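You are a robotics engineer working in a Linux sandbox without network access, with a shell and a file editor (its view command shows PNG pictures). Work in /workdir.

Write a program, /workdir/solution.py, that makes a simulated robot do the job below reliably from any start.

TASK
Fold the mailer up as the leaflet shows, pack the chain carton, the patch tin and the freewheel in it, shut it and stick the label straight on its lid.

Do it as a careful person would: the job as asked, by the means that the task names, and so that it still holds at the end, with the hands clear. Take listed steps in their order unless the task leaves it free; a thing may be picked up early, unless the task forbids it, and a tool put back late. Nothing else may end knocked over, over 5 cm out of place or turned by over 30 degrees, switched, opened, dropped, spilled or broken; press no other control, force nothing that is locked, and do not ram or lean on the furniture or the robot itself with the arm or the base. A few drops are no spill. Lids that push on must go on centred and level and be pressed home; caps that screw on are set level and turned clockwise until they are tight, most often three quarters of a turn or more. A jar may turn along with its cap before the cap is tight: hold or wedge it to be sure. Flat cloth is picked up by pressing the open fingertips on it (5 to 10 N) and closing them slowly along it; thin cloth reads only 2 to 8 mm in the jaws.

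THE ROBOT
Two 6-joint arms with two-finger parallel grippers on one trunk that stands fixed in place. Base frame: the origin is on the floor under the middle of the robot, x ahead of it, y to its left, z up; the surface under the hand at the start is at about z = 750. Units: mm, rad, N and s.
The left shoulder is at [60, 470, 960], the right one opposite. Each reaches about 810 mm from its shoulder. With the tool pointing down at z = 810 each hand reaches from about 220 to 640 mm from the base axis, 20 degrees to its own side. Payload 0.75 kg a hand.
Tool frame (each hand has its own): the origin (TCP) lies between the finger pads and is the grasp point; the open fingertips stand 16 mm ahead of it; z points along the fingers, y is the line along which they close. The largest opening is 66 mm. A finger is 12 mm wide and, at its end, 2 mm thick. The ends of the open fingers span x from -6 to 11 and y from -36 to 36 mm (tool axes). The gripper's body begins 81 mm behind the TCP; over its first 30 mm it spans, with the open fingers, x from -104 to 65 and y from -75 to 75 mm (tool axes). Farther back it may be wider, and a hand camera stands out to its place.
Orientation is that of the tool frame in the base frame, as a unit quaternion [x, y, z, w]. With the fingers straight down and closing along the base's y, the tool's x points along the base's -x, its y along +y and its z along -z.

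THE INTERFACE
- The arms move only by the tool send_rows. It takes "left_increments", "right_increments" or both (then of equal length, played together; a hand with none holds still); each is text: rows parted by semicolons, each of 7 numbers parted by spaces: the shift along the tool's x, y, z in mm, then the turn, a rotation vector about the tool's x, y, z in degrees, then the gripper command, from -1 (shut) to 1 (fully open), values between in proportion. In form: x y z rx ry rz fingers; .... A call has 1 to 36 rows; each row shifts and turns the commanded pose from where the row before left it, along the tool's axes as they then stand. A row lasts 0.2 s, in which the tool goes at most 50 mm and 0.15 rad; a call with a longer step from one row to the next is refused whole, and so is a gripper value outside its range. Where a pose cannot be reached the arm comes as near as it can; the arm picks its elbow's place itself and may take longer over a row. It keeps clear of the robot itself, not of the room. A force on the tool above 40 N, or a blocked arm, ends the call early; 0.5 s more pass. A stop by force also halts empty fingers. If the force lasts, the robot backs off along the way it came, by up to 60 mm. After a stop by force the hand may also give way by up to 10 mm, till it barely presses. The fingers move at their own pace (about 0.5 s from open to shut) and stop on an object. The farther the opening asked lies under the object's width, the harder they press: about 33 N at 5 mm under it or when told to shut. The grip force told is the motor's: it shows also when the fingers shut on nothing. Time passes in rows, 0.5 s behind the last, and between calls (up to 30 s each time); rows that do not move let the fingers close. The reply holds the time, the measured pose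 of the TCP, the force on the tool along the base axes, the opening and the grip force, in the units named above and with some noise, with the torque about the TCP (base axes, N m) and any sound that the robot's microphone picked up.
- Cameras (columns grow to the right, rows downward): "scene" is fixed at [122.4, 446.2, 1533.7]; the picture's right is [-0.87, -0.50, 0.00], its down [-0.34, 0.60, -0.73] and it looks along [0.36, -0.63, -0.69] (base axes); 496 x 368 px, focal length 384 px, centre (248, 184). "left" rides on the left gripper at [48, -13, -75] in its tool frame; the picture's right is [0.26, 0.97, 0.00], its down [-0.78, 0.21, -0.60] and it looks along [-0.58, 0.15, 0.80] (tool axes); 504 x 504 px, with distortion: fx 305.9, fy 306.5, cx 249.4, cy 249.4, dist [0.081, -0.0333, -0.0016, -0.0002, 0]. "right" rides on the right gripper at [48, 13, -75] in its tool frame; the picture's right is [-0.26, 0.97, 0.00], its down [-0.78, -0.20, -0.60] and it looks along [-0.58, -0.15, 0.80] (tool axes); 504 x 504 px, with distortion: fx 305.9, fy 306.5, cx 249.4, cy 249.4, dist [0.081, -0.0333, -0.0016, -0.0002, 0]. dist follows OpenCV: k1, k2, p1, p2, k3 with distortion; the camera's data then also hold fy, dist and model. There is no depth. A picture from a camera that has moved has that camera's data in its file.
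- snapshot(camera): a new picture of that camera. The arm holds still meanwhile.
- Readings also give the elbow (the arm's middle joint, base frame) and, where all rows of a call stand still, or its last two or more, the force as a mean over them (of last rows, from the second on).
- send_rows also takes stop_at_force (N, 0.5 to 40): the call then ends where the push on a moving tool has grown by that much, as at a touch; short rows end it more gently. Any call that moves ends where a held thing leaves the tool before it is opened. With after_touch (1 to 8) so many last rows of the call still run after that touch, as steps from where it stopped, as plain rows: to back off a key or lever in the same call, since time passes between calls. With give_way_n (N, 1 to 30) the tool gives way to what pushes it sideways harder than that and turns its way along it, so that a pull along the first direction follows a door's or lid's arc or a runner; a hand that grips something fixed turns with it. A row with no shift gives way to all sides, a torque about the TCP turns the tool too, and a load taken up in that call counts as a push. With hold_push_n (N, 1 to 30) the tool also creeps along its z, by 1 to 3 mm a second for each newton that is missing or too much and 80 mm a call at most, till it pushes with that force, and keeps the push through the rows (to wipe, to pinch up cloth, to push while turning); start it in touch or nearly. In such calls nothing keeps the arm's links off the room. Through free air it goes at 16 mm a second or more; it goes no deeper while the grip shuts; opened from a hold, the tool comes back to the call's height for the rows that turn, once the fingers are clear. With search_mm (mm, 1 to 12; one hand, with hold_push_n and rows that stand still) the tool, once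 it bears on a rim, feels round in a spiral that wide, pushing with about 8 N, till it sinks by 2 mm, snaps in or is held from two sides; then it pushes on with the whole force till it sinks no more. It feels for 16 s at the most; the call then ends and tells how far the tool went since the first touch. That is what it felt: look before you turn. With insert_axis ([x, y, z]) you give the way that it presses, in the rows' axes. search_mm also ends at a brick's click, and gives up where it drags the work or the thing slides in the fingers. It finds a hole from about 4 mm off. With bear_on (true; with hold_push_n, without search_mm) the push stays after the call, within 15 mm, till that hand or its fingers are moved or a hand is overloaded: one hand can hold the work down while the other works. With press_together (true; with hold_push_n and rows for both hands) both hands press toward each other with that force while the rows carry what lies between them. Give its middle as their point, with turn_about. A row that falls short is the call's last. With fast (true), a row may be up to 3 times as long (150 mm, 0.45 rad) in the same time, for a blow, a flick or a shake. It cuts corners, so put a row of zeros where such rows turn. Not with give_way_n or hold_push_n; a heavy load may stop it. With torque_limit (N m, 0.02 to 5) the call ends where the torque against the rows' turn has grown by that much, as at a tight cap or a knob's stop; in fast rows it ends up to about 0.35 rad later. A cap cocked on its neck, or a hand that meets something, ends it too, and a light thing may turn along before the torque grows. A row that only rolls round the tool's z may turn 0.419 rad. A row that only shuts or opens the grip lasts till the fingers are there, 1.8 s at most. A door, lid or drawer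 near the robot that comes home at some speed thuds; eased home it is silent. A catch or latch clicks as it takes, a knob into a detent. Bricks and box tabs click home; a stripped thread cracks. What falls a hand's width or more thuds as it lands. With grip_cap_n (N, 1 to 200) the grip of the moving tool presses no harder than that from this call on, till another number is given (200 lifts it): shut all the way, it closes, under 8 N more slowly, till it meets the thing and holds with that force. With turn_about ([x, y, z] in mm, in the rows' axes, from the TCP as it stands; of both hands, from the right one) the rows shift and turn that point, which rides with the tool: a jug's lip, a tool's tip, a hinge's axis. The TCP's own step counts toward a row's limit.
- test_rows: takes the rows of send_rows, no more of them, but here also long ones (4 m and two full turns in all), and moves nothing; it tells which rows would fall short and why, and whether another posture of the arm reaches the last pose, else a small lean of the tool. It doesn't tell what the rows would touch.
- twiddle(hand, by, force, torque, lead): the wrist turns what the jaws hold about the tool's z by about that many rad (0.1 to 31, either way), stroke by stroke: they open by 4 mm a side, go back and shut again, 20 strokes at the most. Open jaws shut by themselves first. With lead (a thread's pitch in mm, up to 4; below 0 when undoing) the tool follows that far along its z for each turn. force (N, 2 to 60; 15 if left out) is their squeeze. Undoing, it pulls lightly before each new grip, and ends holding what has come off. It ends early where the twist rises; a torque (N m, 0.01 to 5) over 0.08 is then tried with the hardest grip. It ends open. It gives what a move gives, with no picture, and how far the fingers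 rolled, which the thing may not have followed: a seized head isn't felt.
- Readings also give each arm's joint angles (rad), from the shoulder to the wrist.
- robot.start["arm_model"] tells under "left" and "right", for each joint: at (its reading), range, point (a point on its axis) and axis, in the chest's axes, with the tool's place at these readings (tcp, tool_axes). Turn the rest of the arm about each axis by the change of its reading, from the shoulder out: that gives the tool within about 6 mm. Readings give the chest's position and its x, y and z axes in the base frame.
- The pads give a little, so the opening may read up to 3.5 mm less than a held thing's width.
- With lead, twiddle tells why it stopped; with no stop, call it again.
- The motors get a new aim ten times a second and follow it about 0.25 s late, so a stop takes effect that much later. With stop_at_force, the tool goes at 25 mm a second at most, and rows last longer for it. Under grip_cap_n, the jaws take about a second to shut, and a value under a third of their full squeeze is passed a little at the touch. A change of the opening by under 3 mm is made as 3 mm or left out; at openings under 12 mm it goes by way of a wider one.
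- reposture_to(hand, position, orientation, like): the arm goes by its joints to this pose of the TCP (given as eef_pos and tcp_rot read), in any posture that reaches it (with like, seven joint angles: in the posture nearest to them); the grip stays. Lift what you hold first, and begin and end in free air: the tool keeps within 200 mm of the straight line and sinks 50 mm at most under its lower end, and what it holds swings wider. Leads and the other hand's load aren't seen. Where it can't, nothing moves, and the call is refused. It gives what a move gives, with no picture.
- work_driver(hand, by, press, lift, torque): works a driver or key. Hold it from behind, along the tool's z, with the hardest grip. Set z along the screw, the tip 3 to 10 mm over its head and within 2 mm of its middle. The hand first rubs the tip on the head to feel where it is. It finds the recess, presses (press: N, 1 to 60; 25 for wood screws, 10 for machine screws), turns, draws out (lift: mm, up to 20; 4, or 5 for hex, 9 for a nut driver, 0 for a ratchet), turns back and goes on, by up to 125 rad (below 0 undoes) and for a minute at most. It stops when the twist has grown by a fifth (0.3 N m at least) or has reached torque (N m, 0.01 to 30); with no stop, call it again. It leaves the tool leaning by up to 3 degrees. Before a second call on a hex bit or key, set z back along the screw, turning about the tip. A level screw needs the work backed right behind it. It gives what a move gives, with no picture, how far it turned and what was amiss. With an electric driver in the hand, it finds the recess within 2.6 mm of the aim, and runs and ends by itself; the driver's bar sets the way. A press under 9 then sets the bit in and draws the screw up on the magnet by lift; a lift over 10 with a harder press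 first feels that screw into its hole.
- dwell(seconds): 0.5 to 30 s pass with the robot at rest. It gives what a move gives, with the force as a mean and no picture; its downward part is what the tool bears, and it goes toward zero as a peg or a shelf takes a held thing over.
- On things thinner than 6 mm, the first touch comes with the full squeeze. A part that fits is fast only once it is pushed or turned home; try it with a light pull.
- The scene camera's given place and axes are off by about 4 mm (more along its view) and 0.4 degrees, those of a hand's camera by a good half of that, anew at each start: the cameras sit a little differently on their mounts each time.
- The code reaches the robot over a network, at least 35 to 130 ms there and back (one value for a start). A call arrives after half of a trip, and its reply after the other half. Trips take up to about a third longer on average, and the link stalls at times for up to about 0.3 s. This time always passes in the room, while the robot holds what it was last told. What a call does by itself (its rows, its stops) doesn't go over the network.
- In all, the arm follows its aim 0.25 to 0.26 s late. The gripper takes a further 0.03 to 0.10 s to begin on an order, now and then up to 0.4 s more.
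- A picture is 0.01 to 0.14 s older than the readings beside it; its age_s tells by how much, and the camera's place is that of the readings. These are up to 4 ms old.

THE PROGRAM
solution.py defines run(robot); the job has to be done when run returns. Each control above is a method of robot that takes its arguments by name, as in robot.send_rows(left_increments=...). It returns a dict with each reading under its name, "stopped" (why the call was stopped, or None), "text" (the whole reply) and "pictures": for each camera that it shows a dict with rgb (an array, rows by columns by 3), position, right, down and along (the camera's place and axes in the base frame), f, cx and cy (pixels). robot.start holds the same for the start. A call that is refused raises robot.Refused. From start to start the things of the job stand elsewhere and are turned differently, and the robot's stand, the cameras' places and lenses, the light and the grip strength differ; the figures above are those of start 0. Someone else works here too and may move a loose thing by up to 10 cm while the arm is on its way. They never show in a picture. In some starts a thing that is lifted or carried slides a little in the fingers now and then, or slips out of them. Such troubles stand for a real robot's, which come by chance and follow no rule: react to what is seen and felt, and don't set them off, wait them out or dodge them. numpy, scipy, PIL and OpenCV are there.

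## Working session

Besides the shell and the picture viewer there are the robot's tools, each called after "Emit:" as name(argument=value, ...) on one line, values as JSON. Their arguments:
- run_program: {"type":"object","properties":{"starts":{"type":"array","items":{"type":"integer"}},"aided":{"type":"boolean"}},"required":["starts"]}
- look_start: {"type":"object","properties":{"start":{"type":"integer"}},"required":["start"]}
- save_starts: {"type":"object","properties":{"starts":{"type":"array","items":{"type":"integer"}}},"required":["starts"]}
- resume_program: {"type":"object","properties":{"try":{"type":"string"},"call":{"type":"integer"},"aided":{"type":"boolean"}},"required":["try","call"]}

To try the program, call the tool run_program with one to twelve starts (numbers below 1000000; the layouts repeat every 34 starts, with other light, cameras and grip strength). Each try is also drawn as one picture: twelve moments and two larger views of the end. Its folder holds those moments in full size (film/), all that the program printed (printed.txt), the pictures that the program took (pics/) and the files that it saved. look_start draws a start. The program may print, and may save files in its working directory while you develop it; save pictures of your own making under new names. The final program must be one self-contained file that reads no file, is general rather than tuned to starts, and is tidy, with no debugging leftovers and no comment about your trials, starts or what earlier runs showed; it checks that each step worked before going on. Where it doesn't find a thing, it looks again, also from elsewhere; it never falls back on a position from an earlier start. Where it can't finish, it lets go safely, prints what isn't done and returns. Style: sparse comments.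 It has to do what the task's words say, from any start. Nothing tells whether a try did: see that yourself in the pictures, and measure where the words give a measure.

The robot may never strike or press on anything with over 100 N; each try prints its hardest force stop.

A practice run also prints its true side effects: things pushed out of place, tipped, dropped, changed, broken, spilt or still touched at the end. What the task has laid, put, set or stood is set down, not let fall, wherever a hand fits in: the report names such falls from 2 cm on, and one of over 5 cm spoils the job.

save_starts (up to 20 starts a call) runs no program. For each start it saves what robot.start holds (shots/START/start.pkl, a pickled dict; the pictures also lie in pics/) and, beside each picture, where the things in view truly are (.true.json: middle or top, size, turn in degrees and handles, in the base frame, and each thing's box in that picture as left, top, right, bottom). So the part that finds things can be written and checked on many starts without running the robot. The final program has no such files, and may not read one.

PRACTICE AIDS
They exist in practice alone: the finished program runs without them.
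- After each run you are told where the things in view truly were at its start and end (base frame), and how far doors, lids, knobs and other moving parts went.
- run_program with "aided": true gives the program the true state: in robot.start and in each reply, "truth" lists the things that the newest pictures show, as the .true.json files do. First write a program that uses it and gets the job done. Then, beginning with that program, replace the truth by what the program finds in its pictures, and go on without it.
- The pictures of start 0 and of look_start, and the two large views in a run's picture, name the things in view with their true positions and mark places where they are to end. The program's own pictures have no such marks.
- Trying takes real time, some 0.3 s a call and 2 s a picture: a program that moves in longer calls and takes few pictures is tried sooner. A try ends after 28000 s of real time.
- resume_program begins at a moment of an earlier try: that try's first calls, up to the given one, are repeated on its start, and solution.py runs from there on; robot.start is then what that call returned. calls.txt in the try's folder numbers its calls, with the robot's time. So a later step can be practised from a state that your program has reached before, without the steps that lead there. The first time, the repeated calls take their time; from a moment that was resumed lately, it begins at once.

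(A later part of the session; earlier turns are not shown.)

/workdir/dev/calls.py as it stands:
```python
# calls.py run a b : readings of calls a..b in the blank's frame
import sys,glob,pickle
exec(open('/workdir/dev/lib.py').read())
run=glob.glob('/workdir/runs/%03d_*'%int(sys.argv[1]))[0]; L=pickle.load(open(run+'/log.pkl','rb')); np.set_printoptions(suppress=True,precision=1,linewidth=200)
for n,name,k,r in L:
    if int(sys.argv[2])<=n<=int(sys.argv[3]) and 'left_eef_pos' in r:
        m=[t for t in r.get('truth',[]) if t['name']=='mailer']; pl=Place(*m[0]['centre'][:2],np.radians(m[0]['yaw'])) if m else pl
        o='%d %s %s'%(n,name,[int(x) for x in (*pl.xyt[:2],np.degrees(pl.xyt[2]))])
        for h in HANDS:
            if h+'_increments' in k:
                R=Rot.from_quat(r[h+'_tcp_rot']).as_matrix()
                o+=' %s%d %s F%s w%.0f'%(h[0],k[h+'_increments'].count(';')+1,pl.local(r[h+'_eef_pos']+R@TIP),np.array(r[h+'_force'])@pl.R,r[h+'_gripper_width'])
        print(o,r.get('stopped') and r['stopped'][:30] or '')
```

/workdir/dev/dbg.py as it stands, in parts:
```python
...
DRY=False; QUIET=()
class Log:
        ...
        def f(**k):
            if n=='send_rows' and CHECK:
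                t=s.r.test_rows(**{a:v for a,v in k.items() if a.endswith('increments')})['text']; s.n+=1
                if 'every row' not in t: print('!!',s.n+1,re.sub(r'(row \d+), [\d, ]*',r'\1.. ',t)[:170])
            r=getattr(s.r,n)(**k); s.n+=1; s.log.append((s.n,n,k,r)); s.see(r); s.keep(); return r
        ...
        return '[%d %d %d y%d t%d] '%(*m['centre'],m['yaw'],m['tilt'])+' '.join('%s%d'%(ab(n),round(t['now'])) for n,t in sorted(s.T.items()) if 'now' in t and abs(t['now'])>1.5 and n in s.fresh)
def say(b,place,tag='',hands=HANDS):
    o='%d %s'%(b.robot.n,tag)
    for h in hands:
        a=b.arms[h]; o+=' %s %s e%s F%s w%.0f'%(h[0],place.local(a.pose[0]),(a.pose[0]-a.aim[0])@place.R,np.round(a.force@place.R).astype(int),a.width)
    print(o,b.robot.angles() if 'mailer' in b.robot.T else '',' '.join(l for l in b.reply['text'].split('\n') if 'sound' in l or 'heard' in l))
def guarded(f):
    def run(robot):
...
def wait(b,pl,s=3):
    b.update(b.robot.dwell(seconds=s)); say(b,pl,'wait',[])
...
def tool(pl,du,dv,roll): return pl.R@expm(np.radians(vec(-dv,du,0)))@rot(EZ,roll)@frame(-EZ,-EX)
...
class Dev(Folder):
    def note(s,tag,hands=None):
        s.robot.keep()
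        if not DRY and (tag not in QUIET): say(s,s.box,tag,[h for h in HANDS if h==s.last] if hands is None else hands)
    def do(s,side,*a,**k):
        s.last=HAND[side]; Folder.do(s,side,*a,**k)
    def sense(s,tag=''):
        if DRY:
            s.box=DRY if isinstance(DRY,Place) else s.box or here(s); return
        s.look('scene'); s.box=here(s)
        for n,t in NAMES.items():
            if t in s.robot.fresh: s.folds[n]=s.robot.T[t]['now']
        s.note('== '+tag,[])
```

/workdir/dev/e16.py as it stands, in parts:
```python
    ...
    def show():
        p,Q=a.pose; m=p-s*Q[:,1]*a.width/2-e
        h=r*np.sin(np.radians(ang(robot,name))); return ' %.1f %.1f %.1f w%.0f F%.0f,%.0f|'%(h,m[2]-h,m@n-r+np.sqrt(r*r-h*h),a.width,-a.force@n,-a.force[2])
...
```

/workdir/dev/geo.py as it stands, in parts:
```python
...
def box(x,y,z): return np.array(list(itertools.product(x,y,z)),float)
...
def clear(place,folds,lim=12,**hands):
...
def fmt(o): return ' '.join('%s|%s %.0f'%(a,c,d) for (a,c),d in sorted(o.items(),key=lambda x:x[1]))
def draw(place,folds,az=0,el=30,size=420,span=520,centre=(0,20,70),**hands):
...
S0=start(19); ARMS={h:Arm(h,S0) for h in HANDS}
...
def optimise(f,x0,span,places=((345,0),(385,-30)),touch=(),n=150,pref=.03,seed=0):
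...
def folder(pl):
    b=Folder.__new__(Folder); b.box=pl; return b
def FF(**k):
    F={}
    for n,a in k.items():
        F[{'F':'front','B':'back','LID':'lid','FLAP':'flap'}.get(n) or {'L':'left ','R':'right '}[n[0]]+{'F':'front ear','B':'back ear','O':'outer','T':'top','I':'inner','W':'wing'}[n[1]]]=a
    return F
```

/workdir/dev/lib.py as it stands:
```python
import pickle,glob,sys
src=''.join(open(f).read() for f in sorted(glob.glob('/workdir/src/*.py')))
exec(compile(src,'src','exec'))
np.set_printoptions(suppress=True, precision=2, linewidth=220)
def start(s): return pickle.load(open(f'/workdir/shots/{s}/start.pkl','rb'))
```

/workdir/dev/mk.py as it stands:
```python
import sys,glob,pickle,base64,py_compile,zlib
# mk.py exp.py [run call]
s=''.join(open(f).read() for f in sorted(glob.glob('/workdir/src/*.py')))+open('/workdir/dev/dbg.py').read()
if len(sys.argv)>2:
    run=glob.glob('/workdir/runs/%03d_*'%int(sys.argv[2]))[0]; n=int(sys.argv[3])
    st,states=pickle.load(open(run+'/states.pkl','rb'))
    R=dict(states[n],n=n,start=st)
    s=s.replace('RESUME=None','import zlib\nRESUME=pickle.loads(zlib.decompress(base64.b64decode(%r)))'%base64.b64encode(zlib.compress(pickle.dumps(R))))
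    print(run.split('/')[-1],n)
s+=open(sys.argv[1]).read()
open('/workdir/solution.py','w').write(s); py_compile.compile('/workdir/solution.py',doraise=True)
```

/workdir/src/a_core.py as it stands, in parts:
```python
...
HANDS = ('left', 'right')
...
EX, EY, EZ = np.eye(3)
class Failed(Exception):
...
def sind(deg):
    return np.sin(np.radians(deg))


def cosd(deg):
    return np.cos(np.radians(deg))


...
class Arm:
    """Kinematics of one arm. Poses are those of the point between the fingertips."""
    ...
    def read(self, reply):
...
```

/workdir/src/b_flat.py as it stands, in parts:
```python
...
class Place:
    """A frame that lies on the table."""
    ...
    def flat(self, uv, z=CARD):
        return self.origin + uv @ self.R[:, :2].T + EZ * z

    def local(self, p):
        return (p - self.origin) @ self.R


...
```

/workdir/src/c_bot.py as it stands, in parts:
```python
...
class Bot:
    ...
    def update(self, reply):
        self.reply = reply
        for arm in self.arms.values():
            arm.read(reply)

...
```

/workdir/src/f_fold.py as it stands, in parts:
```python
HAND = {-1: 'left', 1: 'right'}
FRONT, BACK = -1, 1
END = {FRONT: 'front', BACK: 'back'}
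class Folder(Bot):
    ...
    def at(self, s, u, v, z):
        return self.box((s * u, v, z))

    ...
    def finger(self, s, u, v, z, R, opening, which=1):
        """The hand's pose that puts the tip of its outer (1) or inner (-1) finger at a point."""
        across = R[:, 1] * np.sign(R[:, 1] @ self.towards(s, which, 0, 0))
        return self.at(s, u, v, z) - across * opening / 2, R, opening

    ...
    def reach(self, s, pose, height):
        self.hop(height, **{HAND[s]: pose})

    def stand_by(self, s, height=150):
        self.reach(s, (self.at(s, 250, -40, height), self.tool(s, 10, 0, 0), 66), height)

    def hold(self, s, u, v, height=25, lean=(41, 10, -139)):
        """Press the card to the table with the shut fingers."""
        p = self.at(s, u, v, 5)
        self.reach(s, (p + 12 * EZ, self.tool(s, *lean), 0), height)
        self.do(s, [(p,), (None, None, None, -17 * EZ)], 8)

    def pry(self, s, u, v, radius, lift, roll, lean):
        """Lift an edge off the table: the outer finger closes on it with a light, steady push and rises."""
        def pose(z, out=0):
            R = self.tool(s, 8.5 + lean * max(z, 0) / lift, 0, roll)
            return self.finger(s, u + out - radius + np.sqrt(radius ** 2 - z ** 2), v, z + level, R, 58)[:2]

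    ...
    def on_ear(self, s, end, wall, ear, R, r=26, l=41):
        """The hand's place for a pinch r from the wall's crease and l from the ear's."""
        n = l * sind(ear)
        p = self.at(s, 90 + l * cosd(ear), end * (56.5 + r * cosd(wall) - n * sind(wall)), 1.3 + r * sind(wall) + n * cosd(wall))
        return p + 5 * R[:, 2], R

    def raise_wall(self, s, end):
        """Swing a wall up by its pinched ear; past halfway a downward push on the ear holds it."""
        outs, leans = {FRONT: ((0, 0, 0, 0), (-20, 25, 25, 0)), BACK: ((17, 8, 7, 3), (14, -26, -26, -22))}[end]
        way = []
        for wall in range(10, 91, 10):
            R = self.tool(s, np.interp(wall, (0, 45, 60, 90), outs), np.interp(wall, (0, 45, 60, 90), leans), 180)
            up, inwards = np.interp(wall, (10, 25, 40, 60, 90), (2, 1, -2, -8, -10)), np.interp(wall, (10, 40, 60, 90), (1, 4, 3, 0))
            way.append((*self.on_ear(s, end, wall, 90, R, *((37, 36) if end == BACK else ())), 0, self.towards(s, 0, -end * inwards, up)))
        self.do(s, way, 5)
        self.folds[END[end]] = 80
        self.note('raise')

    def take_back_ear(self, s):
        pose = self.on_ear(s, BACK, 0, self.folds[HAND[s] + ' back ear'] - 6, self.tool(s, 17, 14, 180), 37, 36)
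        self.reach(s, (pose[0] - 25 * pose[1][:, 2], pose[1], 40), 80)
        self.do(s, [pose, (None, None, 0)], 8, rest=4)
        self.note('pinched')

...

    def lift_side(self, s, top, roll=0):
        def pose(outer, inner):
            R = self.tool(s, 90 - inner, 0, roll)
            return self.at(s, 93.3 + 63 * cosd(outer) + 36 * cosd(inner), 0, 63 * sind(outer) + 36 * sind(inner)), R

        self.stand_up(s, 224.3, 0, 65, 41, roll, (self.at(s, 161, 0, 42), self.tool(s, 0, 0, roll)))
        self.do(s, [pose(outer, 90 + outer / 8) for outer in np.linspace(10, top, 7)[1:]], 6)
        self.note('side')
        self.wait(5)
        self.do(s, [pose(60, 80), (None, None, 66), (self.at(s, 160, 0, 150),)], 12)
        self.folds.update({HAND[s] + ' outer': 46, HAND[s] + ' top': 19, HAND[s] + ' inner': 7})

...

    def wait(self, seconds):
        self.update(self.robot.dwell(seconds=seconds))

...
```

Emit:
resume_program(try="063_start19", call=255, aided=true)

```text
start 19: the program ran to its end; ended at 426 s after 17 calls; force stops 0; side effects: none; picture: runs/065_start19/film.png
truly, at the start (base frame, mm): mailer middle [372.0, -137.0, 751.0], turned -95.0 degrees; chain carton middle [560.0, 206.0, 759.0], turned 68.0 degrees; mailer inside top [376.0, -137.0, 753.0], turned -95.0 degrees; patch tin middle [429.0, 210.0, 758.0], turned 79.0 degrees; freewheel middle [348.0, 291.0, 758.0], turned 173.0 degrees; mailer left inner wall middle [390.0, 56.0, 751.0], turned to 0.0 degrees (shut 90.0, open 0.0); mailer left wall top middle [387.0, 22.0, 751.0], turned to 0.0 degrees (shut 90.0, open 0.0); mailer left outer wall middle [383.0, -13.0, 751.0], turned to -0.0 degrees (shut 90.0, open 0.0); mailer left front ear middle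 [296.0, -14.0, 751.0], turned to -0.0 degrees (shut 90.0, open 0.0); mailer front wall middle [284.0, -129.0, 751.0], turned to 0.0 degrees (shut 90.0, open 0.0); mailer right front ear middle [275.0, -243.0, 751.0], turned to -0.0 degrees (shut 90.0, open 0.0); mailer left back ear middle [469.0, -31.0, 751.0], turned to 0.0 degrees (shut 90.0, open 0.0); mailer right outer wall middle [360.0, -261.0, 751.0], turned to -0.0 degrees (shut 90.0, open 0.0); mailer back wall middle [460.0, -145.0, 751.0], turned to -0.0 degrees (shut 90.0, open 0.0); mailer right wall top middle [357.0, -296.0, 751.0], turned to 0.0 degrees (shut 90.0, open 0.0); mailer right back ear middle [447.0, -260.0, 751.0], turned to 0.0 degrees (shut 90.0, open 0.0)
truly, at the end (base frame, mm): mailer middle [384.0, -30.0, 751.0], turned -92.0 degrees; chain carton middle [560.0, 206.0, 759.0], turned 68.0 degrees; mailer inside top [388.0, -31.0, 753.0], turned -92.0 degrees; patch tin middle [436.0, 233.0, 758.0], turned 74.0 degrees; freewheel middle [348.0, 291.0, 758.0], turned 173.0 degrees; label middle [484.0, -493.0, 825.0], turned -111.0 degrees; mailer right wall top middle [381.0, -121.0, 816.0], turned to 69.4 degrees (shut 90.0, open 0.0); mailer left inner wall middle [390.0, 164.0, 753.0], turned to 0.0 degrees (shut 90.0, open 0.0); mailer right outer wall middle [381.0, -124.0, 783.0], turned to 89.9 degrees (shut 90.0, open 0.0); mailer right front ear middle [349.0, -120.0, 782.0], turned to 89.5 degrees (shut 90.0, open 0.0); mailer left front ear middle [322.0, 85.0, 782.0], turned to -19.7 degrees (shut 90.0, open 0.0); mailer right inner wall middle [381.0, -117.0, 786.0], turned to 109.2 degrees (shut 90.0, open 0.0); mailer left outer wall middle [388.0, 94.0, 752.0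], turned to 0.5 degrees (shut 90.0, open 0.0); mailer right back ear middle [468.0, -118.0, 776.0], turned to 101.9 degrees (shut 90.0, open 0.0); mailer left back ear middle [474.0, 82.0, 752.0], turned to 1.2 degrees (shut 90.0, open 0.0); mailer front wall middle [327.0, -29.0, 783.0], turned to 89.2 degrees (shut 90.0, open 0.0)
truly, parts that move: mailer left inner wall turns from 90 (shut) to 0 (open) degrees: 0 at the start, 0 to 0 on the way, 0 at the end; mailer left wall top turns from 90 (shut) to 0 (open) degrees: 0 at the start, 0 to 0 on the way, 0 at the end; mailer left outer wall turns from 90 (shut) to 0 (open) degrees: -0 at the start, -0 to 0.5 on the way, 0.5 at the end; mailer left front ear turns from 90 (shut) to 0 (open) degrees: -0 at the start, -19.7 to -0 on the way, -19.7 at the end; mailer front wall turns from 90 (shut) to 0 (open) degrees: 0 at the start, 0 to 89.2 on the way, 89.2 at the end; mailer right front ear turns from 90 (shut) to 0 (open) degrees: -0 at the start, -0 to 89.5 on the way, 89.5 at the end; mailer left back ear turns from 90 (shut) to 0 (open) degrees: 0 at the start, 0 to 1.3 on the way, 1.2 at the end; mailer right outer wall turns from 90 (shut) to 0 (open) degrees: -0 at the start, -0 to 89.9 on the way, 89.9 at the end
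257 a r [ 87.6  -4.4 110.3] e[-2.4 -0.4  0.3] F[ 0  1 -6] w40 [384 -30 751 y-92 t0] FW89 LFE-20 RFE90 RIW109 ROW90 RWT69 
262 ==  [384 -30 751 y-92 t0] FW89 LFE-20 RBE102 RFE90 RIW109 ROW90 RWT69 
DRY ok right (87, 10, 5)
DRY ok right (90, 56, 30)
```

```bash
cd /workdir; cat > dev/show.py <<'E'
# show.py n [scale] [cam]: the last n pictures of the newest run side by side, brightened
import cv2,glob,numpy as np,sys,os
r=sorted(glob.glob('/workdir/runs/*'),key=os.path.getmtime)[-1]; n=int(sys.argv[1]); k=float(sys.argv[2]) if len(sys.argv)>2 else 1
fs=[f for f in sorted(glob.glob(r+'/pics/*.png'),key=lambda f:int(f.split('/')[-1].split('_')[0])) if (sys.argv[3] in f.split('/')[-1] if len(sys.argv)>3 else 'scene' not in f)][-n:]
ims=[cv2.imread(f) for f in fs]; c=min(len(ims),3 if len(ims)!=4 else 2)
while len(ims)%c: ims.append(ims[0]*0)
im=np.vstack([np.hstack(ims[i:i+c]) for i in range(0,len(ims),c)]); im=(255*(im/255.)**.75).astype(np.uint8)
cv2.imwrite('/workdir/tmp/m.png',cv2.resize(im,None,fx=k,fy=k,interpolation=cv2.INTER_CUBIC)); print([f.split('/')[-1] for f in fs])
E
python3 dev/show.py 2 1.5
```

```text
['308_right.png', '313_right.png']
```

View /workdir/tmp/m.png

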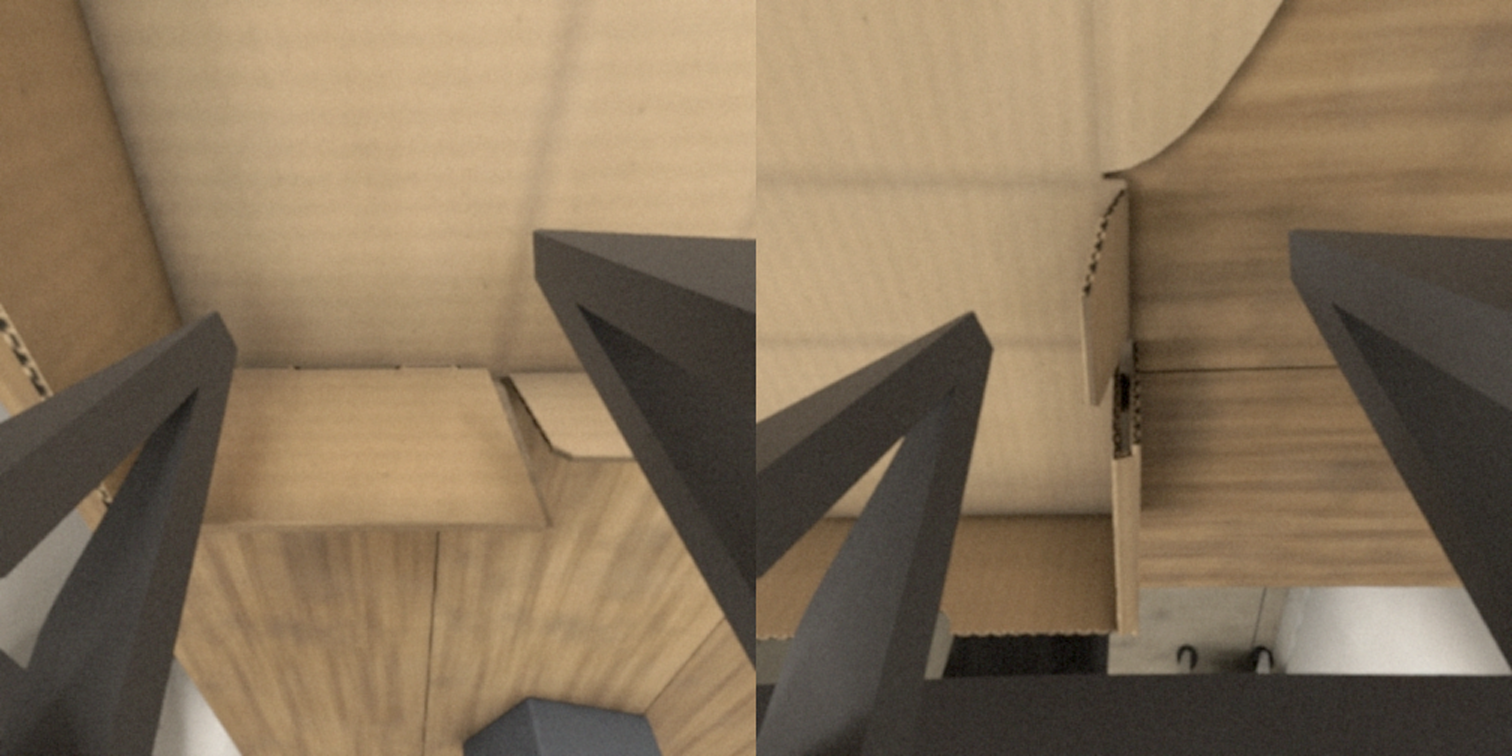

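```bash
cd /workdir; python3 - <<'E'
import cv2,numpy as np
a=cv2.imread('runs/065_start19/pics/308_right.png')[215:285,150:360][::-1,::-1]
b=cv2.imread('runs/065_start19/pics/313_right.png')[215:315,215:275][::-1,::-1]
A=cv2.resize(a,None,fx=5,fy=5,interpolation=cv2.INTER_CUBIC); B=cv2.resize(b,None,fx=5,fy=5,interpolation=cv2.INTER_CUBIC)
im=np.zeros((500,A.shape[1]+B.shape[1],3),np.uint8); im[:A.shape[0],:A.shape[1]]=A; im[:,A.shape[1]:]=B
cv2.imwrite('tmp/m.png',np.clip(im*1.3,0,255).astype(np.uint8))
E
```

```text
(no output)
```

View /workdir/tmp/m.png

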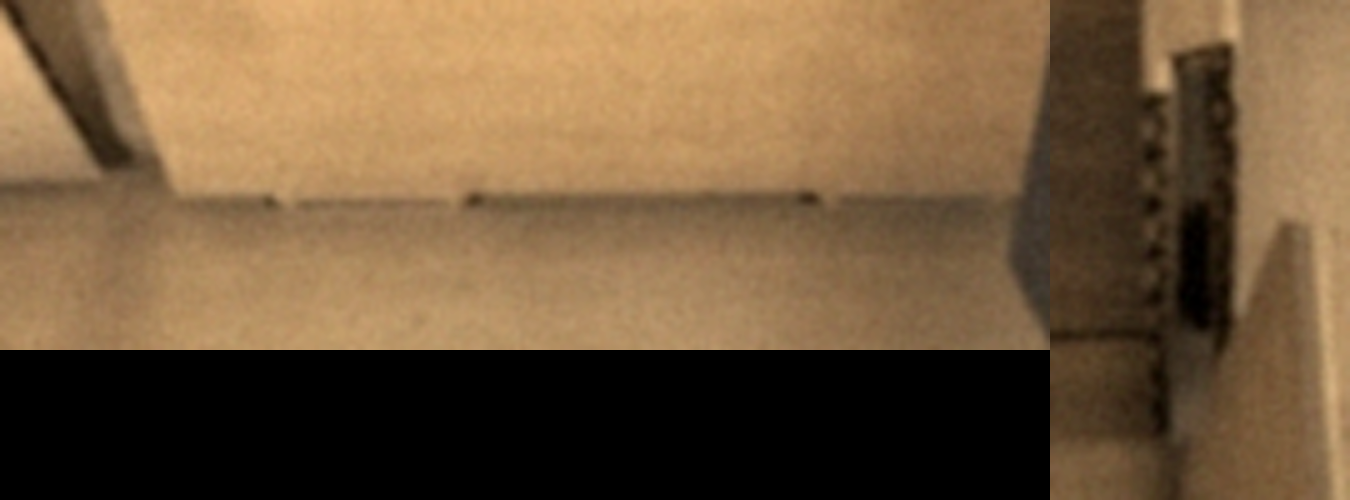

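```bash
cd /workdir; python3 - <<'E'
s=open('dev/dbg.py').read()
s=s.replace("' '.join(l for l in b.reply['text'].split('\\n') if 'sound' in l or 'heard' in l))","' '.join(l[:70] for l in b.reply['text'].split('\\n') if not l.startswith(('left','right','chest','clock'))))")
s=s.replace("def say(","""def side(b,s='right'):
    T=b.robot.T; a=[T['mailer %s %s'%(s,x)]['now'] for x in ('outer wall','wall top','inner wall')]; c=np.cumsum(a)
    print('  ',a,'tab u%.1f z%.1f'%(93.3+cosd(c)@[63,6.8,64.3],1.3+sind(c)@[63,6.8,64.3]),'w',b.arms[b.last].width,'g',b.reply[b.last+'_grasp_force'],' '.join(l[:70] for l in b.reply['text'].split('\\n') if not l.startswith(('left','right','chest','clock'))))
def say(""")
open('dev/dbg.py','w').write(s)
E
cat > dev/e34.py <<'E'
QUIET=()
@guarded
def run(b,robot,V):
    R=b.tool(1,0,-12,180)
    b.do(1,[(b.at(1,90,-4,8),R,24)],4,rest=1); b.note('a'); side(b)
    for w in (12,9,6,0):
        b.do(1,[(None,None,w)],4,rest=4); side(b)
    b.wait(3); side(b)
    for f in (10,25,40):
        b.do(1,[(None,None,None,-f*EZ)],4,rest=3); side(b)
    b.do(1,[(None,None,None,0*EZ)],4,rest=3); side(b)
    b.do(1,[(None,None,30)],4,rest=4); side(b)
    b.do(1,[(None,None,0)],4,rest=8,cap=6); side(b); b.wait(3); side(b)
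    b.do(1,[(None,None,30)],4,rest=4,cap=200); side(b)
E
python3 dev/mk.py dev/e34.py 63 255
```

```text
063_start19 255
```

Emit:
resume_program(try="063_start19", call=255, aided=true)

```text
start 19: the program ran to its end; ended at 428 s after 28 calls; force stops 0; side effects: none; picture: runs/066_start19/film.png
truly, at the start (base frame, mm): mailer middle [372.0, -137.0, 751.0], turned -95.0 degrees; chain carton middle [560.0, 206.0, 759.0], turned 68.0 degrees; mailer inside top [376.0, -137.0, 753.0], turned -95.0 degrees; patch tin middle [429.0, 210.0, 758.0], turned 79.0 degrees; freewheel middle [348.0, 291.0, 758.0], turned 173.0 degrees; mailer left inner wall middle [390.0, 56.0, 751.0], turned to 0.0 degrees (shut 90.0, open 0.0); mailer left wall top middle [387.0, 22.0, 751.0], turned to 0.0 degrees (shut 90.0, open 0.0); mailer left outer wall middle [383.0, -13.0, 751.0], turned to -0.0 degrees (shut 90.0, open 0.0); mailer left front ear middle [296.0, -14.0, 751.0], turned to -0.0 degrees (shut 90.0, open 0.0); mailer front wall middle [284.0, -129.0, 751.0], turned to 0.0 degrees (shut 90.0, open 0.0); mailer right front ear middle [275.0, -243.0, 751.0], turned to -0.0 degrees (shut 90.0, open 0.0); mailer left back ear middle [469.0, -31.0, 751.0], turned to 0.0 degrees (shut 90.0, open 0.0); mailer right outer wall middle [360.0, -261.0, 751.0], turned to -0.0 degrees (shut 90.0, open 0.0); mailer back wall middle [460.0, -145.0, 751.0], turned to -0.0 degrees (shut 90.0, open 0.0); mailer right wall top middle [357.0, -296.0, 751.0], turned to 0.0 degrees (shut 90.0, open 0.0); mailer right back ear middle [447.0, -260.0, 751.0], turned to 0.0 degrees (shut 90.0, open 0.0)
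truly, at the end (base frame, mm): mailer middle [385.0, -30.0, 752.0], turned -92.0 degrees; chain carton middle [560.0, 206.0, 759.0], turned 68.0 degrees; mailer inside top [389.0, -30.0, 753.0], turned -92.0 degrees; patch tin middle [436.0, 233.0, 758.0], turned 74.0 degrees; freewheel middle [348.0, 291.0, 758.0], turned 173.0 degrees; label middle [484.0, -493.0, 825.0], turned -111.0 degrees; mailer right outer wall middle [383.0, -124.0, 783.0], turned to 89.6 degrees (shut 90.0, open 0.0); mailer right inner wall middle [383.0, -116.0, 785.0], turned to 98.0 degrees (shut 90.0, open 0.0); mailer right front ear middle [351.0, -119.0, 782.0], turned to 89.5 degrees (shut 90.0, open 0.0); mailer right wall top middle [383.0, -120.0, 815.0], turned to 81.3 degrees (shut 90.0, open 0.0); mailer back wall middle [474.0, -33.0, 751.0], turned to 0.0 degrees (shut 90.0, open 0.0); mailer front wall middle [328.0, -28.0, 783.0], turned to 89.2 degrees (shut 90.0, open 0.0); mailer left outer wall middle [389.0, 95.0, 752.0], turned to 0.2 degrees (shut 90.0, open 0.0); mailer left back ear middle [475.0, 82.0, 752.0], turned to 1.2 degrees (shut 90.0, open 0.0); mailer left front ear middle [323.0, 85.0, 782.0], turned to -19.7 degrees (shut 90.0, open 0.0); mailer lid middle [560.0, -35.0, 752.0], turned to 0.0 degrees (shut 90.0, open 0.0)
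truly, parts that move: mailer left inner wall turns from 90 (shut) to 0 (open) degrees: 0 at the start, 0 to 0 on the way, 0 at the end; mailer left wall top turns from 90 (shut) to 0 (open) degrees: 0 at the start, 0 to 0 on the way, 0 at the end; mailer left outer wall turns from 90 (shut) to 0 (open) degrees: -0 at the start, -0 to 0.5 on the way, 0.2 at the end; mailer left front ear turns from 90 (shut) to 0 (open) degrees: -0 at the start, -19.7 to -0 on the way, -19.7 at the end; mailer front wall turns from 90 (shut) to 0 (open) degrees: 0 at the start, 0 to 89.2 on the way, 89.2 at the end; mailer right front ear turns from 90 (shut) to 0 (open) degrees: -0 at the start, -0 to 89.6 on the way, 89.5 at the end; mailer left back ear turns from 90 (shut) to 0 (open) degrees: 0 at the start, 0 to 1.3 on the way, 1.2 at the end; mailer right outer wall turns from 90 (shut) to 0 (open) degrees: -0 at the start, -0 to 90 on the way, 89.6 at the end
257 a r [91.2 -5.4  7.2] e[ 1.2 -1.3 -0.8] F[ 3 -1  4] w24 [384 -30 751 y-92 t0] FW89 LFE-20 RFE90 RIW109 ROW90 RWT69 
   [89.8, 69.4, 109.2] tab u85.4 z2.4 w 23.8 g 0.0 
   [89.9, 69.4, 109.2] tab u85.4 z2.4 w 11.9 g 0.0 
   [89.9, 69.3, 109.6] tab u85.7 z2.4 w 10.4 g 2.8 
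   [90.0, 70.1, 110.0] tab u87.0 z2.3 w 8.6 g 9.2 
   [90.0, 70.1, 110.0] tab u87.0 z2.3 w 8.6 g 8.8 
   [90.0, 70.1, 110.0] tab u87.0 z2.3 w 8.8 g 9.4 
   [89.9, 71.0, 109.1] tab u87.0 z2.2 w 8.6 g 8.7 
   [89.7, 78.6, 101.7] tab u87.0 z1.4 w 8.3 g 22.0 
   [90.0, 80.6, 99.8] tab u87.0 z1.1 w 8.3 g 21.9 heard: click, click
   [89.9, 80.8, 99.6] tab u87.0 z1.1 w 8.3 g 21.4 
   [89.6, 80.8, 98.5] tab u85.8 z1.1 w 30.2 g 0.1 
   [89.7, 81.2, 99.1] tab u86.9 z1.1 w 8.6 g 13.5 
   [89.7, 81.2, 99.2] tab u87.0 z1.1 w 8.6 g 13.3 
   [89.6, 81.3, 98.0] tab u85.8 z1.1 w 29.5 g 0.1
```

```bash
cd /workdir; python3 dev/calls.py 58 276 298; python3 - <<'E'
import pickle,cv2,numpy as np
L=pickle.load(open('runs/058_start19/log.pkl','rb'))
for n,name,k,r in L:
    if n in (289,291): print(n,{c:('rgb' in p) for c,p in r['pictures'].items()},[ (t['name'],t.get('now')) for t in r['truth'] if 'back' in t['name'] or 'lid' in t['name']])
r=[r for n,_,_,r in L if n==289][0]
if r['pictures']:
    ims=[cv2.resize(p['rgb'][...,::-1],None,fx=600/p['rgb'].shape[0],fy=600/p['rgb'].shape[0]) for p in r['pictures'].values()]
    cv2.imwrite('tmp/m.png',np.hstack(ims))
E
```

```text
277 send_rows [372, -4, -88] l5 [-251.7  -39.7  151.6] F[ 4.5  6.8 -0.9] w66 
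279 send_rows [372, -4, -88] r36 [29.5 16.9 36.3] F[-0.7  0.4  2.9] w0 
281 send_rows [372, -4, -88] r2 [28.9 16.6 13.8] F[0.3 0.9 3.4] w0 
283 send_rows [372, -4, -88] r8 [30.  16.1  1.5] F[-2.6  3.2 18.1] w0 
285 send_rows [372, -4, -88] l27 [-92.3  98.8  58.2] F[2.4 2.8 3.9] w39 
287 send_rows [373, -5, -89] l9 [-95.7  97.2  34.8] F[-8.  -3.9  7.8] w3 
289 send_rows [367, -3, -84] l18 [-98.8  53.5  42.6] F[-12.8   0.9  19.1] w2 
291 send_rows [367, -3, -84] l3 [-97.9  41.4  35.4] F[-4.  -1.8 22.8] w2 
293 send_rows [366, -4, -85] r16 [ 94.8  -3.  124. ] F[-7.7  5.8 -3.2] w0 
295 send_rows [367, -4, -85] r33 [252.3 -45.7 145.7] F[-4.1  7.  -1.8] w66 
298 send_rows [365, -3, -83] l5 [-99.3  29.7  23.3] F[-6.8 -0.3  8.4] w2 
289 {} [('mailer left back ear', 88.0), ('mailer back wall', 57.2), ('mailer left lid wing', 0.7)]
291 {} [('mailer left back ear', 89.3), ('mailer back wall', 72.7), ('mailer left lid wing', 0.7)]
```

```bash
cd /workdir; cat > tmp/a.py <<'E'
exec(open('/workdir/dev/geo.py').read())
import pickle
st,states=pickle.load(open('runs/058_start19/states.pkl','rb'))
ims=[]
for n,B,pl in ((289,57,Place(367,-3,np.radians(-84))),(291,73,Place(367,-3,np.radians(-84)))):
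    H={}
    for h in HANDS:
        a=Arm(h,S0); vars(a).update(states[n]['arms'][h]); H[h]=(*a.pose,a.width); print(h,pl.local(a.pose[0]).round())
    F=FF(B=B,F=90,LB=88,LF=90,RF=92,RB=102,RO=45,RT=2,RI=28)
    print(fmt(clear(pl,F,25,**H)))
    ims+=[draw(pl,F,az,25,400,**H) for az in (0,90)]
cv2.imwrite('tmp/m.png',np.hstack(ims))
E
python3 tmp/a.py
```

```text
left [-93.  54.  45.]
right [26. 16.  6.]
l:f+|left back ear -2 r:f-|base 1 r:f+|base 1 l:f-|left back ear 1 r:f-|table 4 r:f+|table 4 r:f-|front 9 r:rail|front 12 r:f+|right front ear 13 l:rail|r:cam 18 r:d405|front 20 r:d405|right front ear 21 l:f+|back 22 l:f-|back 22 l:rail|r:body 30
left [-92.  42.  38.]
right [26. 16.  6.]
l:f+|left back ear -1 l:f-|left back ear 1 r:f-|base 1 r:f+|base 1 r:f-|table 4 r:f+|table 4 r:rail|front 8 r:f-|front 9 r:f+|right front ear 13 l:rail|r:cam 15 l:f-|back 20 l:f+|back 20 r:d405|front 20 r:d405|right front ear 21 l:f+|left front ear 23 r:f+|right back ear 23 l:rail|r:body 23 l:rail|r:rail 24 l:f-|left front ear 24 l:rail|r:mount 33
```

View /workdir/tmp/m.png

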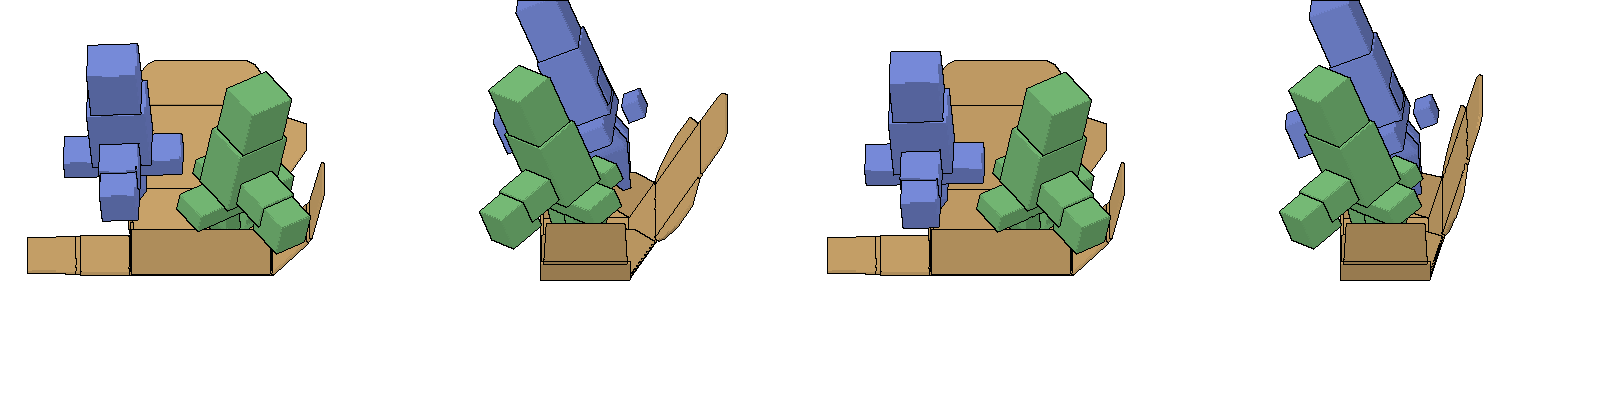

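```bash
cd /workdir; cat > tmp/a.py <<'E'
exec(open('/workdir/dev/geo.py').read())
_m=margins
def margins(states,pl,touch=()):
    o=_m(states,pl,touch)
    return {k:(d-12 if k.count(':')==2 else d+10 if 'right inner' in k or 'right top' in k or 'right outer' in k or 'right back ear' in k else d) for k,d in o.items()}
_c=clear
def clear(pl,F,lim,**h): return _c(pl,F,35,**h)
def f(pl,u,v,out,back,roll):
    b=folder(pl); S=[]
    for w in (0,45,60,75,90):
        R=b.tool(-1,np.interp(w,(0,45,60,90),(17,10,9,6)),np.interp(w,(0,45,60,90),(14,-26,-26,-22)),180)
        S.append((FF(B=w,F=90,LB=88,LF=90,RF=92,RB=98,RO=45,RT=15,RI=5),dict(left=(*b.on_ear(-1,BACK,w,90,R,37,36),2),right=(b.at(1,u,v,3),b.tool(1,out,back,roll),0))))
    return S
for x0 in ((35,5,15,-12,-165),(35,5,15,-12,165),(30,0,15,-10,-100)):
    optimise(f,x0,(25,20,15,15,30),places=((352,-8),(374,8)),touch=('l:left back ear',),n=120)
E
time python3 tmp/a.py
```

```text
[  47    2   14  -13 -182] l:rail|r:rail -2 r:f+|right front ear -1 l:cam|left wing 6 l:f+|left front ear 6 l:f-|left front ear 7
[ 45   4  15 -15 177] l:rail|r:rail -1 r:f+|right front ear -1 l:cam|left wing 6 l:f+|left front ear 6 l:f-|left front ear 7
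[  25  -11   20   -9 -119] r:f-|front -4 l:rail|r:cam 2 r:f+|right front ear 3 r:rail|lid 4 l:cam|left wing 6
real	0m18.404s
user	0m18.378s
sys	0m0.113s
```

```bash
cd /workdir; python3 - <<'E'
s=open('src/f_fold.py').read()
a=s.index("    def lift_side("); b=s.index("    def wait(")
s=s[:a]+'''    def lift_side(self, s, roll):
        """Raise a side by its edge. The arc is a little tight, so that the crease below the wall's top gives first."""
        arm = self.arms[HAND[s]]
        self.reach(s, self.finger(s, 232, 0, 12, self.tool(s, 8.5, 0, roll), 58), 80)
        self.pry(s, 224.3, 0, 100, 23, roll, 0)
        opening = arm.width
        p, R = arm.aim
        u0 = s * self.box.local(p)[0] + opening / 2 - 220.6
        arc = (15, 127.5, 11, 0), (22, 125, 14, 0), (31, 123, 17, 0), (45, 120, 18, 0), (60, 114, 18, -6), (75, 105, 12, -12), (97, 100, 4, -12)
        way = [self.finger(s, 93.3 + r * cosd(a) + u0 * cosd(a), 0, 1.3 + r * sind(a), self.tool(s, out, back, roll), opening)
               for a, r, out, back in arc]
        self.do(s, [(None, None, opening, 0 * EZ)], rest=2, cap=200)
        for pose in way:
            self.do(s, [pose], 5)
            self.note('side')
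        self.wait(4)
        self.do(s, [way[-2], (self.at(s, 150, 0, 140), None, 66)], 12)
        self.folds.update({HAND[s] + ' outer': 46, HAND[s] + ' top': 15, HAND[s] + ' inner': 5})

    def roll_side(self, s):
        """Curl a raised side over the ears with the inner finger, then squeeze it flat. The hand rises as the tabs ride up."""
        tips = [(190, 100, 8, 56), (120, 98, 8, 56), (100, 86, 10, 56), (88, 81, 10, 56), (79, 76, 10, 56), (73, 68, 10, 56),
                (68, 56, 10, 56), (63, 42, 6, 54), (62, 28, 3, 50), (66, 18, 0, 40)]
        way = [self.finger(s, u, -4, z, self.tool(s, out, -12, 180), w, -1) for u, z, out, w in tips]
        self.reach(s, way[0], 150)
        self.do(s, way[1:], 6)
        self.note('roll')
        self.do(s, [(self.at(s, u, -4, z), None, w) for u, z, w in ((85, 18, 30), (86, 20, 24), (88, 22, 18), (89, 24, 13), (90, 25, 6))], 1.2, rest=3)
        self.note('squeezed')

    def click_tabs(self, s):
        """Pinch the rolled wall at its foot and push down till both tabs have clicked."""
        clicks = 0
        for attempt in range(4):
            self.do(s, [(None, None, 22, 0 * EZ), (None,), (self.at(s, 90, -4, 11), self.tool(s, 0, -12, 180)), (None, None, 0)], rest=5)
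            self.note('low')
            for push in (15, 30, 42):
                clicks += self.reply['text'].count('click')
                if clicks > 1:
                    self.do(s, [(None, None, None, -10 * EZ)])
                    return
                self.do(s, [(None, None, None, -push * EZ)], rest=3)
                self.note('push')
            clicks += self.reply['text'].count('click')
        raise Failed('the tabs do not click')

'''+s[b:]
s=s.replace("BACK: ((17, 8, 7, 3), (14, -26, -26, -22))","BACK: ((17, 10, 9, 3), (14, -26, -26, -22))")
s=s.replace("""        self.do(s, way, 5)
        self.folds[END[end]] = 80
""","""        if end == BACK:
            self.do(s, way[:6], 5)
            self.note('half')
            self.do(-s, [(None, None, None, 0 * EZ), (self.at(-s, 52, 0, 50),), (self.at(-s, 100, -10, 135),)], 15)
            way = way[6:]
        self.do(s, way, 5)
        self.folds[END[end]] = 80
""")
s=s.replace("np.interp(wall, (10, 25, 40, 60, 90), (2, 1, -2, -8, -10))","np.interp(wall, (10, 25, 40, 60, 90), (2, 1, -2, -8 - 3 * (end + 1), -10 - 2 * (end + 1)))")
open('src/f_fold.py','w').write(s)
s=open('dev/dbg.py').read()
s=s.replace("if not DRY and (tag not in QUIET): say(s,s.box,tag,[h for h in HANDS if h==s.last] if hands is None else hands)","""if not DRY and (tag not in QUIET):
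            say(s,s.box,tag,[h for h in HANDS if h==s.last] if hands is None else hands)
            if tag in ('squeezed','low','push'): side(s,s.last)""")
open('dev/dbg.py','w').write(s)
E
cat > dev/e34.py <<'E'
QUIET=()
@guarded
def run(b,robot,V):
    b.lift_side(1,180); b.stand_by(1,150); b.stand_by(-1,150); b.sense('side')
    b.hold(1,45,4,150,(15,-15,177)); b.take_back_ear(-1); b.raise_wall(-1,BACK); b.stand_by(1,150); b.sense('back')
    b.do(-1,[(*b.on_ear(-1,BACK,93,90,b.tool(-1,0,-22,180),37,36),0,-12*EZ)],3,rest=1); b.sense('lean'); b.note('L')
    b.folds['back']=90
    if DRY: b.folds.update({'right outer':0,'right top':0,'right inner':0})
    b.roll_side(1); b.click_tabs(1); b.sense()
E
python3 dev/mk.py dev/e34.py 55 245; python3 dev/dry.py
```

```text
055_start19 245
FAILED the tabs do not click
DRY b.hold(1,45,4,150,(15,-15,17 | self.do(s, [(p,), (None, None, Non -> r:rail|right inner 4
```

Emit:
resume_program(try="055_start19", call=245, aided=true)

```text
start 19: the program ran to its end; ended at 575 s after 90 calls; force stops 0; side effects: spares box left back ear is still touched; spares box right side is still touched; spares box right inner is still touched; picture: runs/067_start19/film.png
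truly, at the start (base frame, mm): mailer middle [372.0, -137.0, 751.0], turned -95.0 degrees; chain carton middle [560.0, 206.0, 759.0], turned 68.0 degrees; mailer inside top [376.0, -137.0, 753.0], turned -95.0 degrees; patch tin middle [429.0, 210.0, 758.0], turned 79.0 degrees; freewheel middle [348.0, 291.0, 758.0], turned 173.0 degrees; mailer left inner wall middle [390.0, 56.0, 751.0], turned to 0.0 degrees (shut 90.0, open 0.0); mailer left wall top middle [387.0, 22.0, 751.0], turned to 0.0 degrees (shut 90.0, open 0.0); mailer left outer wall middle [383.0, -13.0, 751.0], turned to -0.0 degrees (shut 90.0, open 0.0); mailer left front ear middle [296.0, -14.0, 751.0], turned to -0.0 degrees (shut 90.0, open 0.0); mailer front wall middle [284.0, -129.0, 751.0], turned to 0.0 degrees (shut 90.0, open 0.0); mailer right front ear middle [275.0, -243.0, 751.0], turned to -0.0 degrees (shut 90.0, open 0.0); mailer left back ear middle [469.0, -31.0, 751.0], turned to 0.0 degrees (shut 90.0, open 0.0); mailer right outer wall middle [360.0, -261.0, 751.0], turned to -0.0 degrees (shut 90.0, open 0.0); mailer back wall middle [460.0, -145.0, 751.0], turned to -0.0 degrees (shut 90.0, open 0.0); mailer right wall top middle [357.0, -296.0, 751.0], turned to 0.0 degrees (shut 90.0, open 0.0); mailer right back ear middle [447.0, -260.0, 751.0], turned to 0.0 degrees (shut 90.0, open 0.0)
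truly, at the end (base frame, mm): mailer middle [267.0, -14.0, 754.0], turned -85.0 degrees; chain carton middle [560.0, 206.0, 759.0], turned 68.0 degrees; mailer inside top [271.0, -14.0, 755.0], turned -85.0 degrees; patch tin middle [440.0, 252.0, 758.0], turned 64.0 degrees; freewheel middle [348.0, 291.0, 758.0], turned 173.0 degrees; label middle [484.0, -493.0, 825.0], turned -111.0 degrees; mailer right outer wall middle [276.0, -107.0, 785.0], turned to 89.7 degrees (shut 90.0, open 0.0); mailer right inner wall middle [275.0, -101.0, 787.0], turned to 101.4 degrees (shut 90.0, open 0.0); mailer left back ear middle [346.0, 82.0, 777.0], turned to 90.5 degrees (shut 90.0, open 0.0); mailer right wall top middle [277.0, -104.0, 817.0], turned to 78.9 degrees (shut 90.0, open 0.0); mailer back wall middle [355.0, -7.0, 751.0], turned to 2.2 degrees (shut 90.0, open 0.0); mailer left outer wall middle [257.0, 110.0, 754.0], turned to 0.8 degrees (shut 90.0, open 0.0); mailer left lid wing middle [432.0, 105.0, 752.0], turned to 0.7 degrees (shut 90.0, open 0.0); mailer front wall middle [211.0, -19.0, 787.0], turned to 89.4 degrees (shut 90.0, open 0.0); mailer left front ear middle [229.0, 73.0, 785.0], turned to 89.8 degrees (shut 90.0, open 0.0); mailer left wall top middle [254.0, 145.0, 755.0], turned to 0.1 degrees (shut 90.0, open 0.0)
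truly, parts that move: mailer left inner wall turns from 90 (shut) to 0 (open) degrees: 0 at the start, 0 to 0.1 on the way, 0 at the end; mailer left wall top turns from 90 (shut) to 0 (open) degrees: 0 at the start, 0 to 0.4 on the way, 0.1 at the end; mailer left outer wall turns from 90 (shut) to 0 (open) degrees: -0 at the start, -0.1 to 1.6 on the way, 0.8 at the end; mailer left front ear turns from 90 (shut) to 0 (open) degrees: -0 at the start, -48.5 to 151.3 on the way, 89.8 at the end; mailer front wall turns from 90 (shut) to 0 (open) degrees: 0 at the start, 0 to 151.7 on the way, 89.4 at the end; mailer right front ear turns from 90 (shut) to 0 (open) degrees: -0 at the start, -47.2 to 154.7 on the way, 89.5 at the end; mailer left back ear turns from 90 (shut) to 0 (open) degrees: 0 at the start, -0.1 to 172 on the way, 90.5 at the end; mailer right outer wall turns from 90 (shut) to 0 (open) degrees: -0 at the start, -0 to 90.5 on the way, 89.7 at the end
 body; short by 3.0 mm and 0.0 rad; no clear posture reaches the last pose from here; it does wit
311 push r [91.5 -4.4  8.8] e[ 1.5 -0.4 -2.2] F[-2  0  6] w8 [273 -17 755 y-84 t4] BW6 FW90 LBE90 RBE102 RFE90 RIW109 ROW90 RWT71 
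   [89.9, 71.1, 109.1] tab u87.1 z2.2 w 8.3 g 22.3 
313 low r [86.5  2.  15.8] e[-3.5  6.   4.8] F[4 0 0] w8 [274 -13 758 y-84 t7] BW7 FW90 LBE92 RBE102 RFE90 RIW104 ROW90 RWT77 
   [89.9, 76.6, 103.7] tab u87.0 z1.6 w 8.5 g 22.0 
315 push r [86.6  1.7 15.6] e[-3.4  5.7  4.6] F[-1  1  0] w8 [273 -12 758 y-84 t7] BW7 FW90 LBE91 RBE102 RFE90 RIW104 ROW90 RWT77 
   [89.8, 76.7, 103.6] tab u87.0 z1.6 w 8.5 g 21.6 
317 push r [87.1  1.  14.7] e[-2.9  5.   3.7] F[-6  4  4] w8 [273 -13 757 y-84 t6] BW6 FW90 LBE91 RBE102 RFE90 RIW104 ROW90 RWT77 
   [89.8, 76.8, 103.6] tab u87.1 z1.6 w 8.5 g 22.3 
319 push r [88.9 -1.4 12.1] e[-1.1  2.6  1.1] F[-6  5  7] w8 [271 -15 754 y-84 t3] BW3 FW90 LBE90 RBE102 RFE90 RIW103 ROW90 RWT77 
   [89.8, 76.9, 103.4] tab u87.0 z1.6 w 8.5 g 21.9 
321 low r [85.9  3.3 17.8] e[-4.1  7.3  6.8] F[-2  1  0] w8 [271 -12 759 y-85 t8] BW8 FW90 LBE92 RBE102 RFE90 RIW102 ROW90 RWT78 
   [89.9, 78.1, 102.2] tab u87.0 z1.4 w 8.5 g 21.6 
323 push r [86.3  3.4 17.5] e[-3.7  7.4  6.5] F[-7  6  0] w8 [271 -12 759 y-85 t8] BW8 FW90 LBE92 RBE102 RFE90 RIW102 ROW90 RWT78 
   [89.7, 78.2, 102.2] tab u87.1 z1.4 w 8.5 g 22.0 
325 push r [86.2  2.5 17.2] e[-3.8  6.5  6.2] F[-4  5  6] w8 [271 -12 758 y-85 t7] BW7 FW90 LBE92 RBE102 RFE90 RIW102 ROW90 RWT78 
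   [89.7, 78.2, 102.2] tab u87.1 z1.4 w 8.5 g 22.2 
327 push r [88.3 -1.7 12.6] e[-1.7  2.3  1.6] F[-4  4  6] w8 [269 -14 753 y-85 t2] BW2 FW90 LBE91 RBE102 RFE90 RIW102 ROW90 RWT78 
   [89.7, 78.2, 102.2] tab u87.1 z1.4 w 8.5 g 21.7 
329 low r [84.5  3.7 19.9] e[-5.5  7.7  8.9] F[-1  2  0] w8 [269 -11 759 y-85 t7] BW7 FW89 LBE93 RBE102 RFE90 RIW101 ROW90 RWT79 
   [90.0, 79.3, 101.1] tab u87.1 z1.3 w 8.5 g 21.7 
331 push r [84.9  3.5 19.4] e[-5.1  7.5  8.4] F[-6  5  0] w8 [269 -11 758 y-85 t7] BW7 FW89 LBE92 RBE102 RFE90 RIW101 ROW90 RWT79 
   [89.7, 79.1, 101.3] tab u87.1 z1.3 w 8.5 g 22.2 
333 push r [86.3  1.9 18.2] e[-3.7  5.9  7.2] F[-4  4  4] w8 [268 -12 757 y-85 t5] BW5 FW89 LBE91 RBE102 RFE90 RIW101 ROW90 RWT79 
   [89.7, 79.0, 101.4] tab u87.1 z1.3 w 8.5 g 22.0 
335 push r [88.6 -0.6 15.9] e[-1.4  3.4  4.9] F[-5  6  6] w8 [267 -14 754 y-85 t2] BW2 FW89 LBE90 RBE102 RFE90 RIW101 ROW90 RWT79 
   [89.7, 78.9, 101.4] tab u87.0 z1.3 w 8.5 g 22.2 
FAILED the tabs do not click
```

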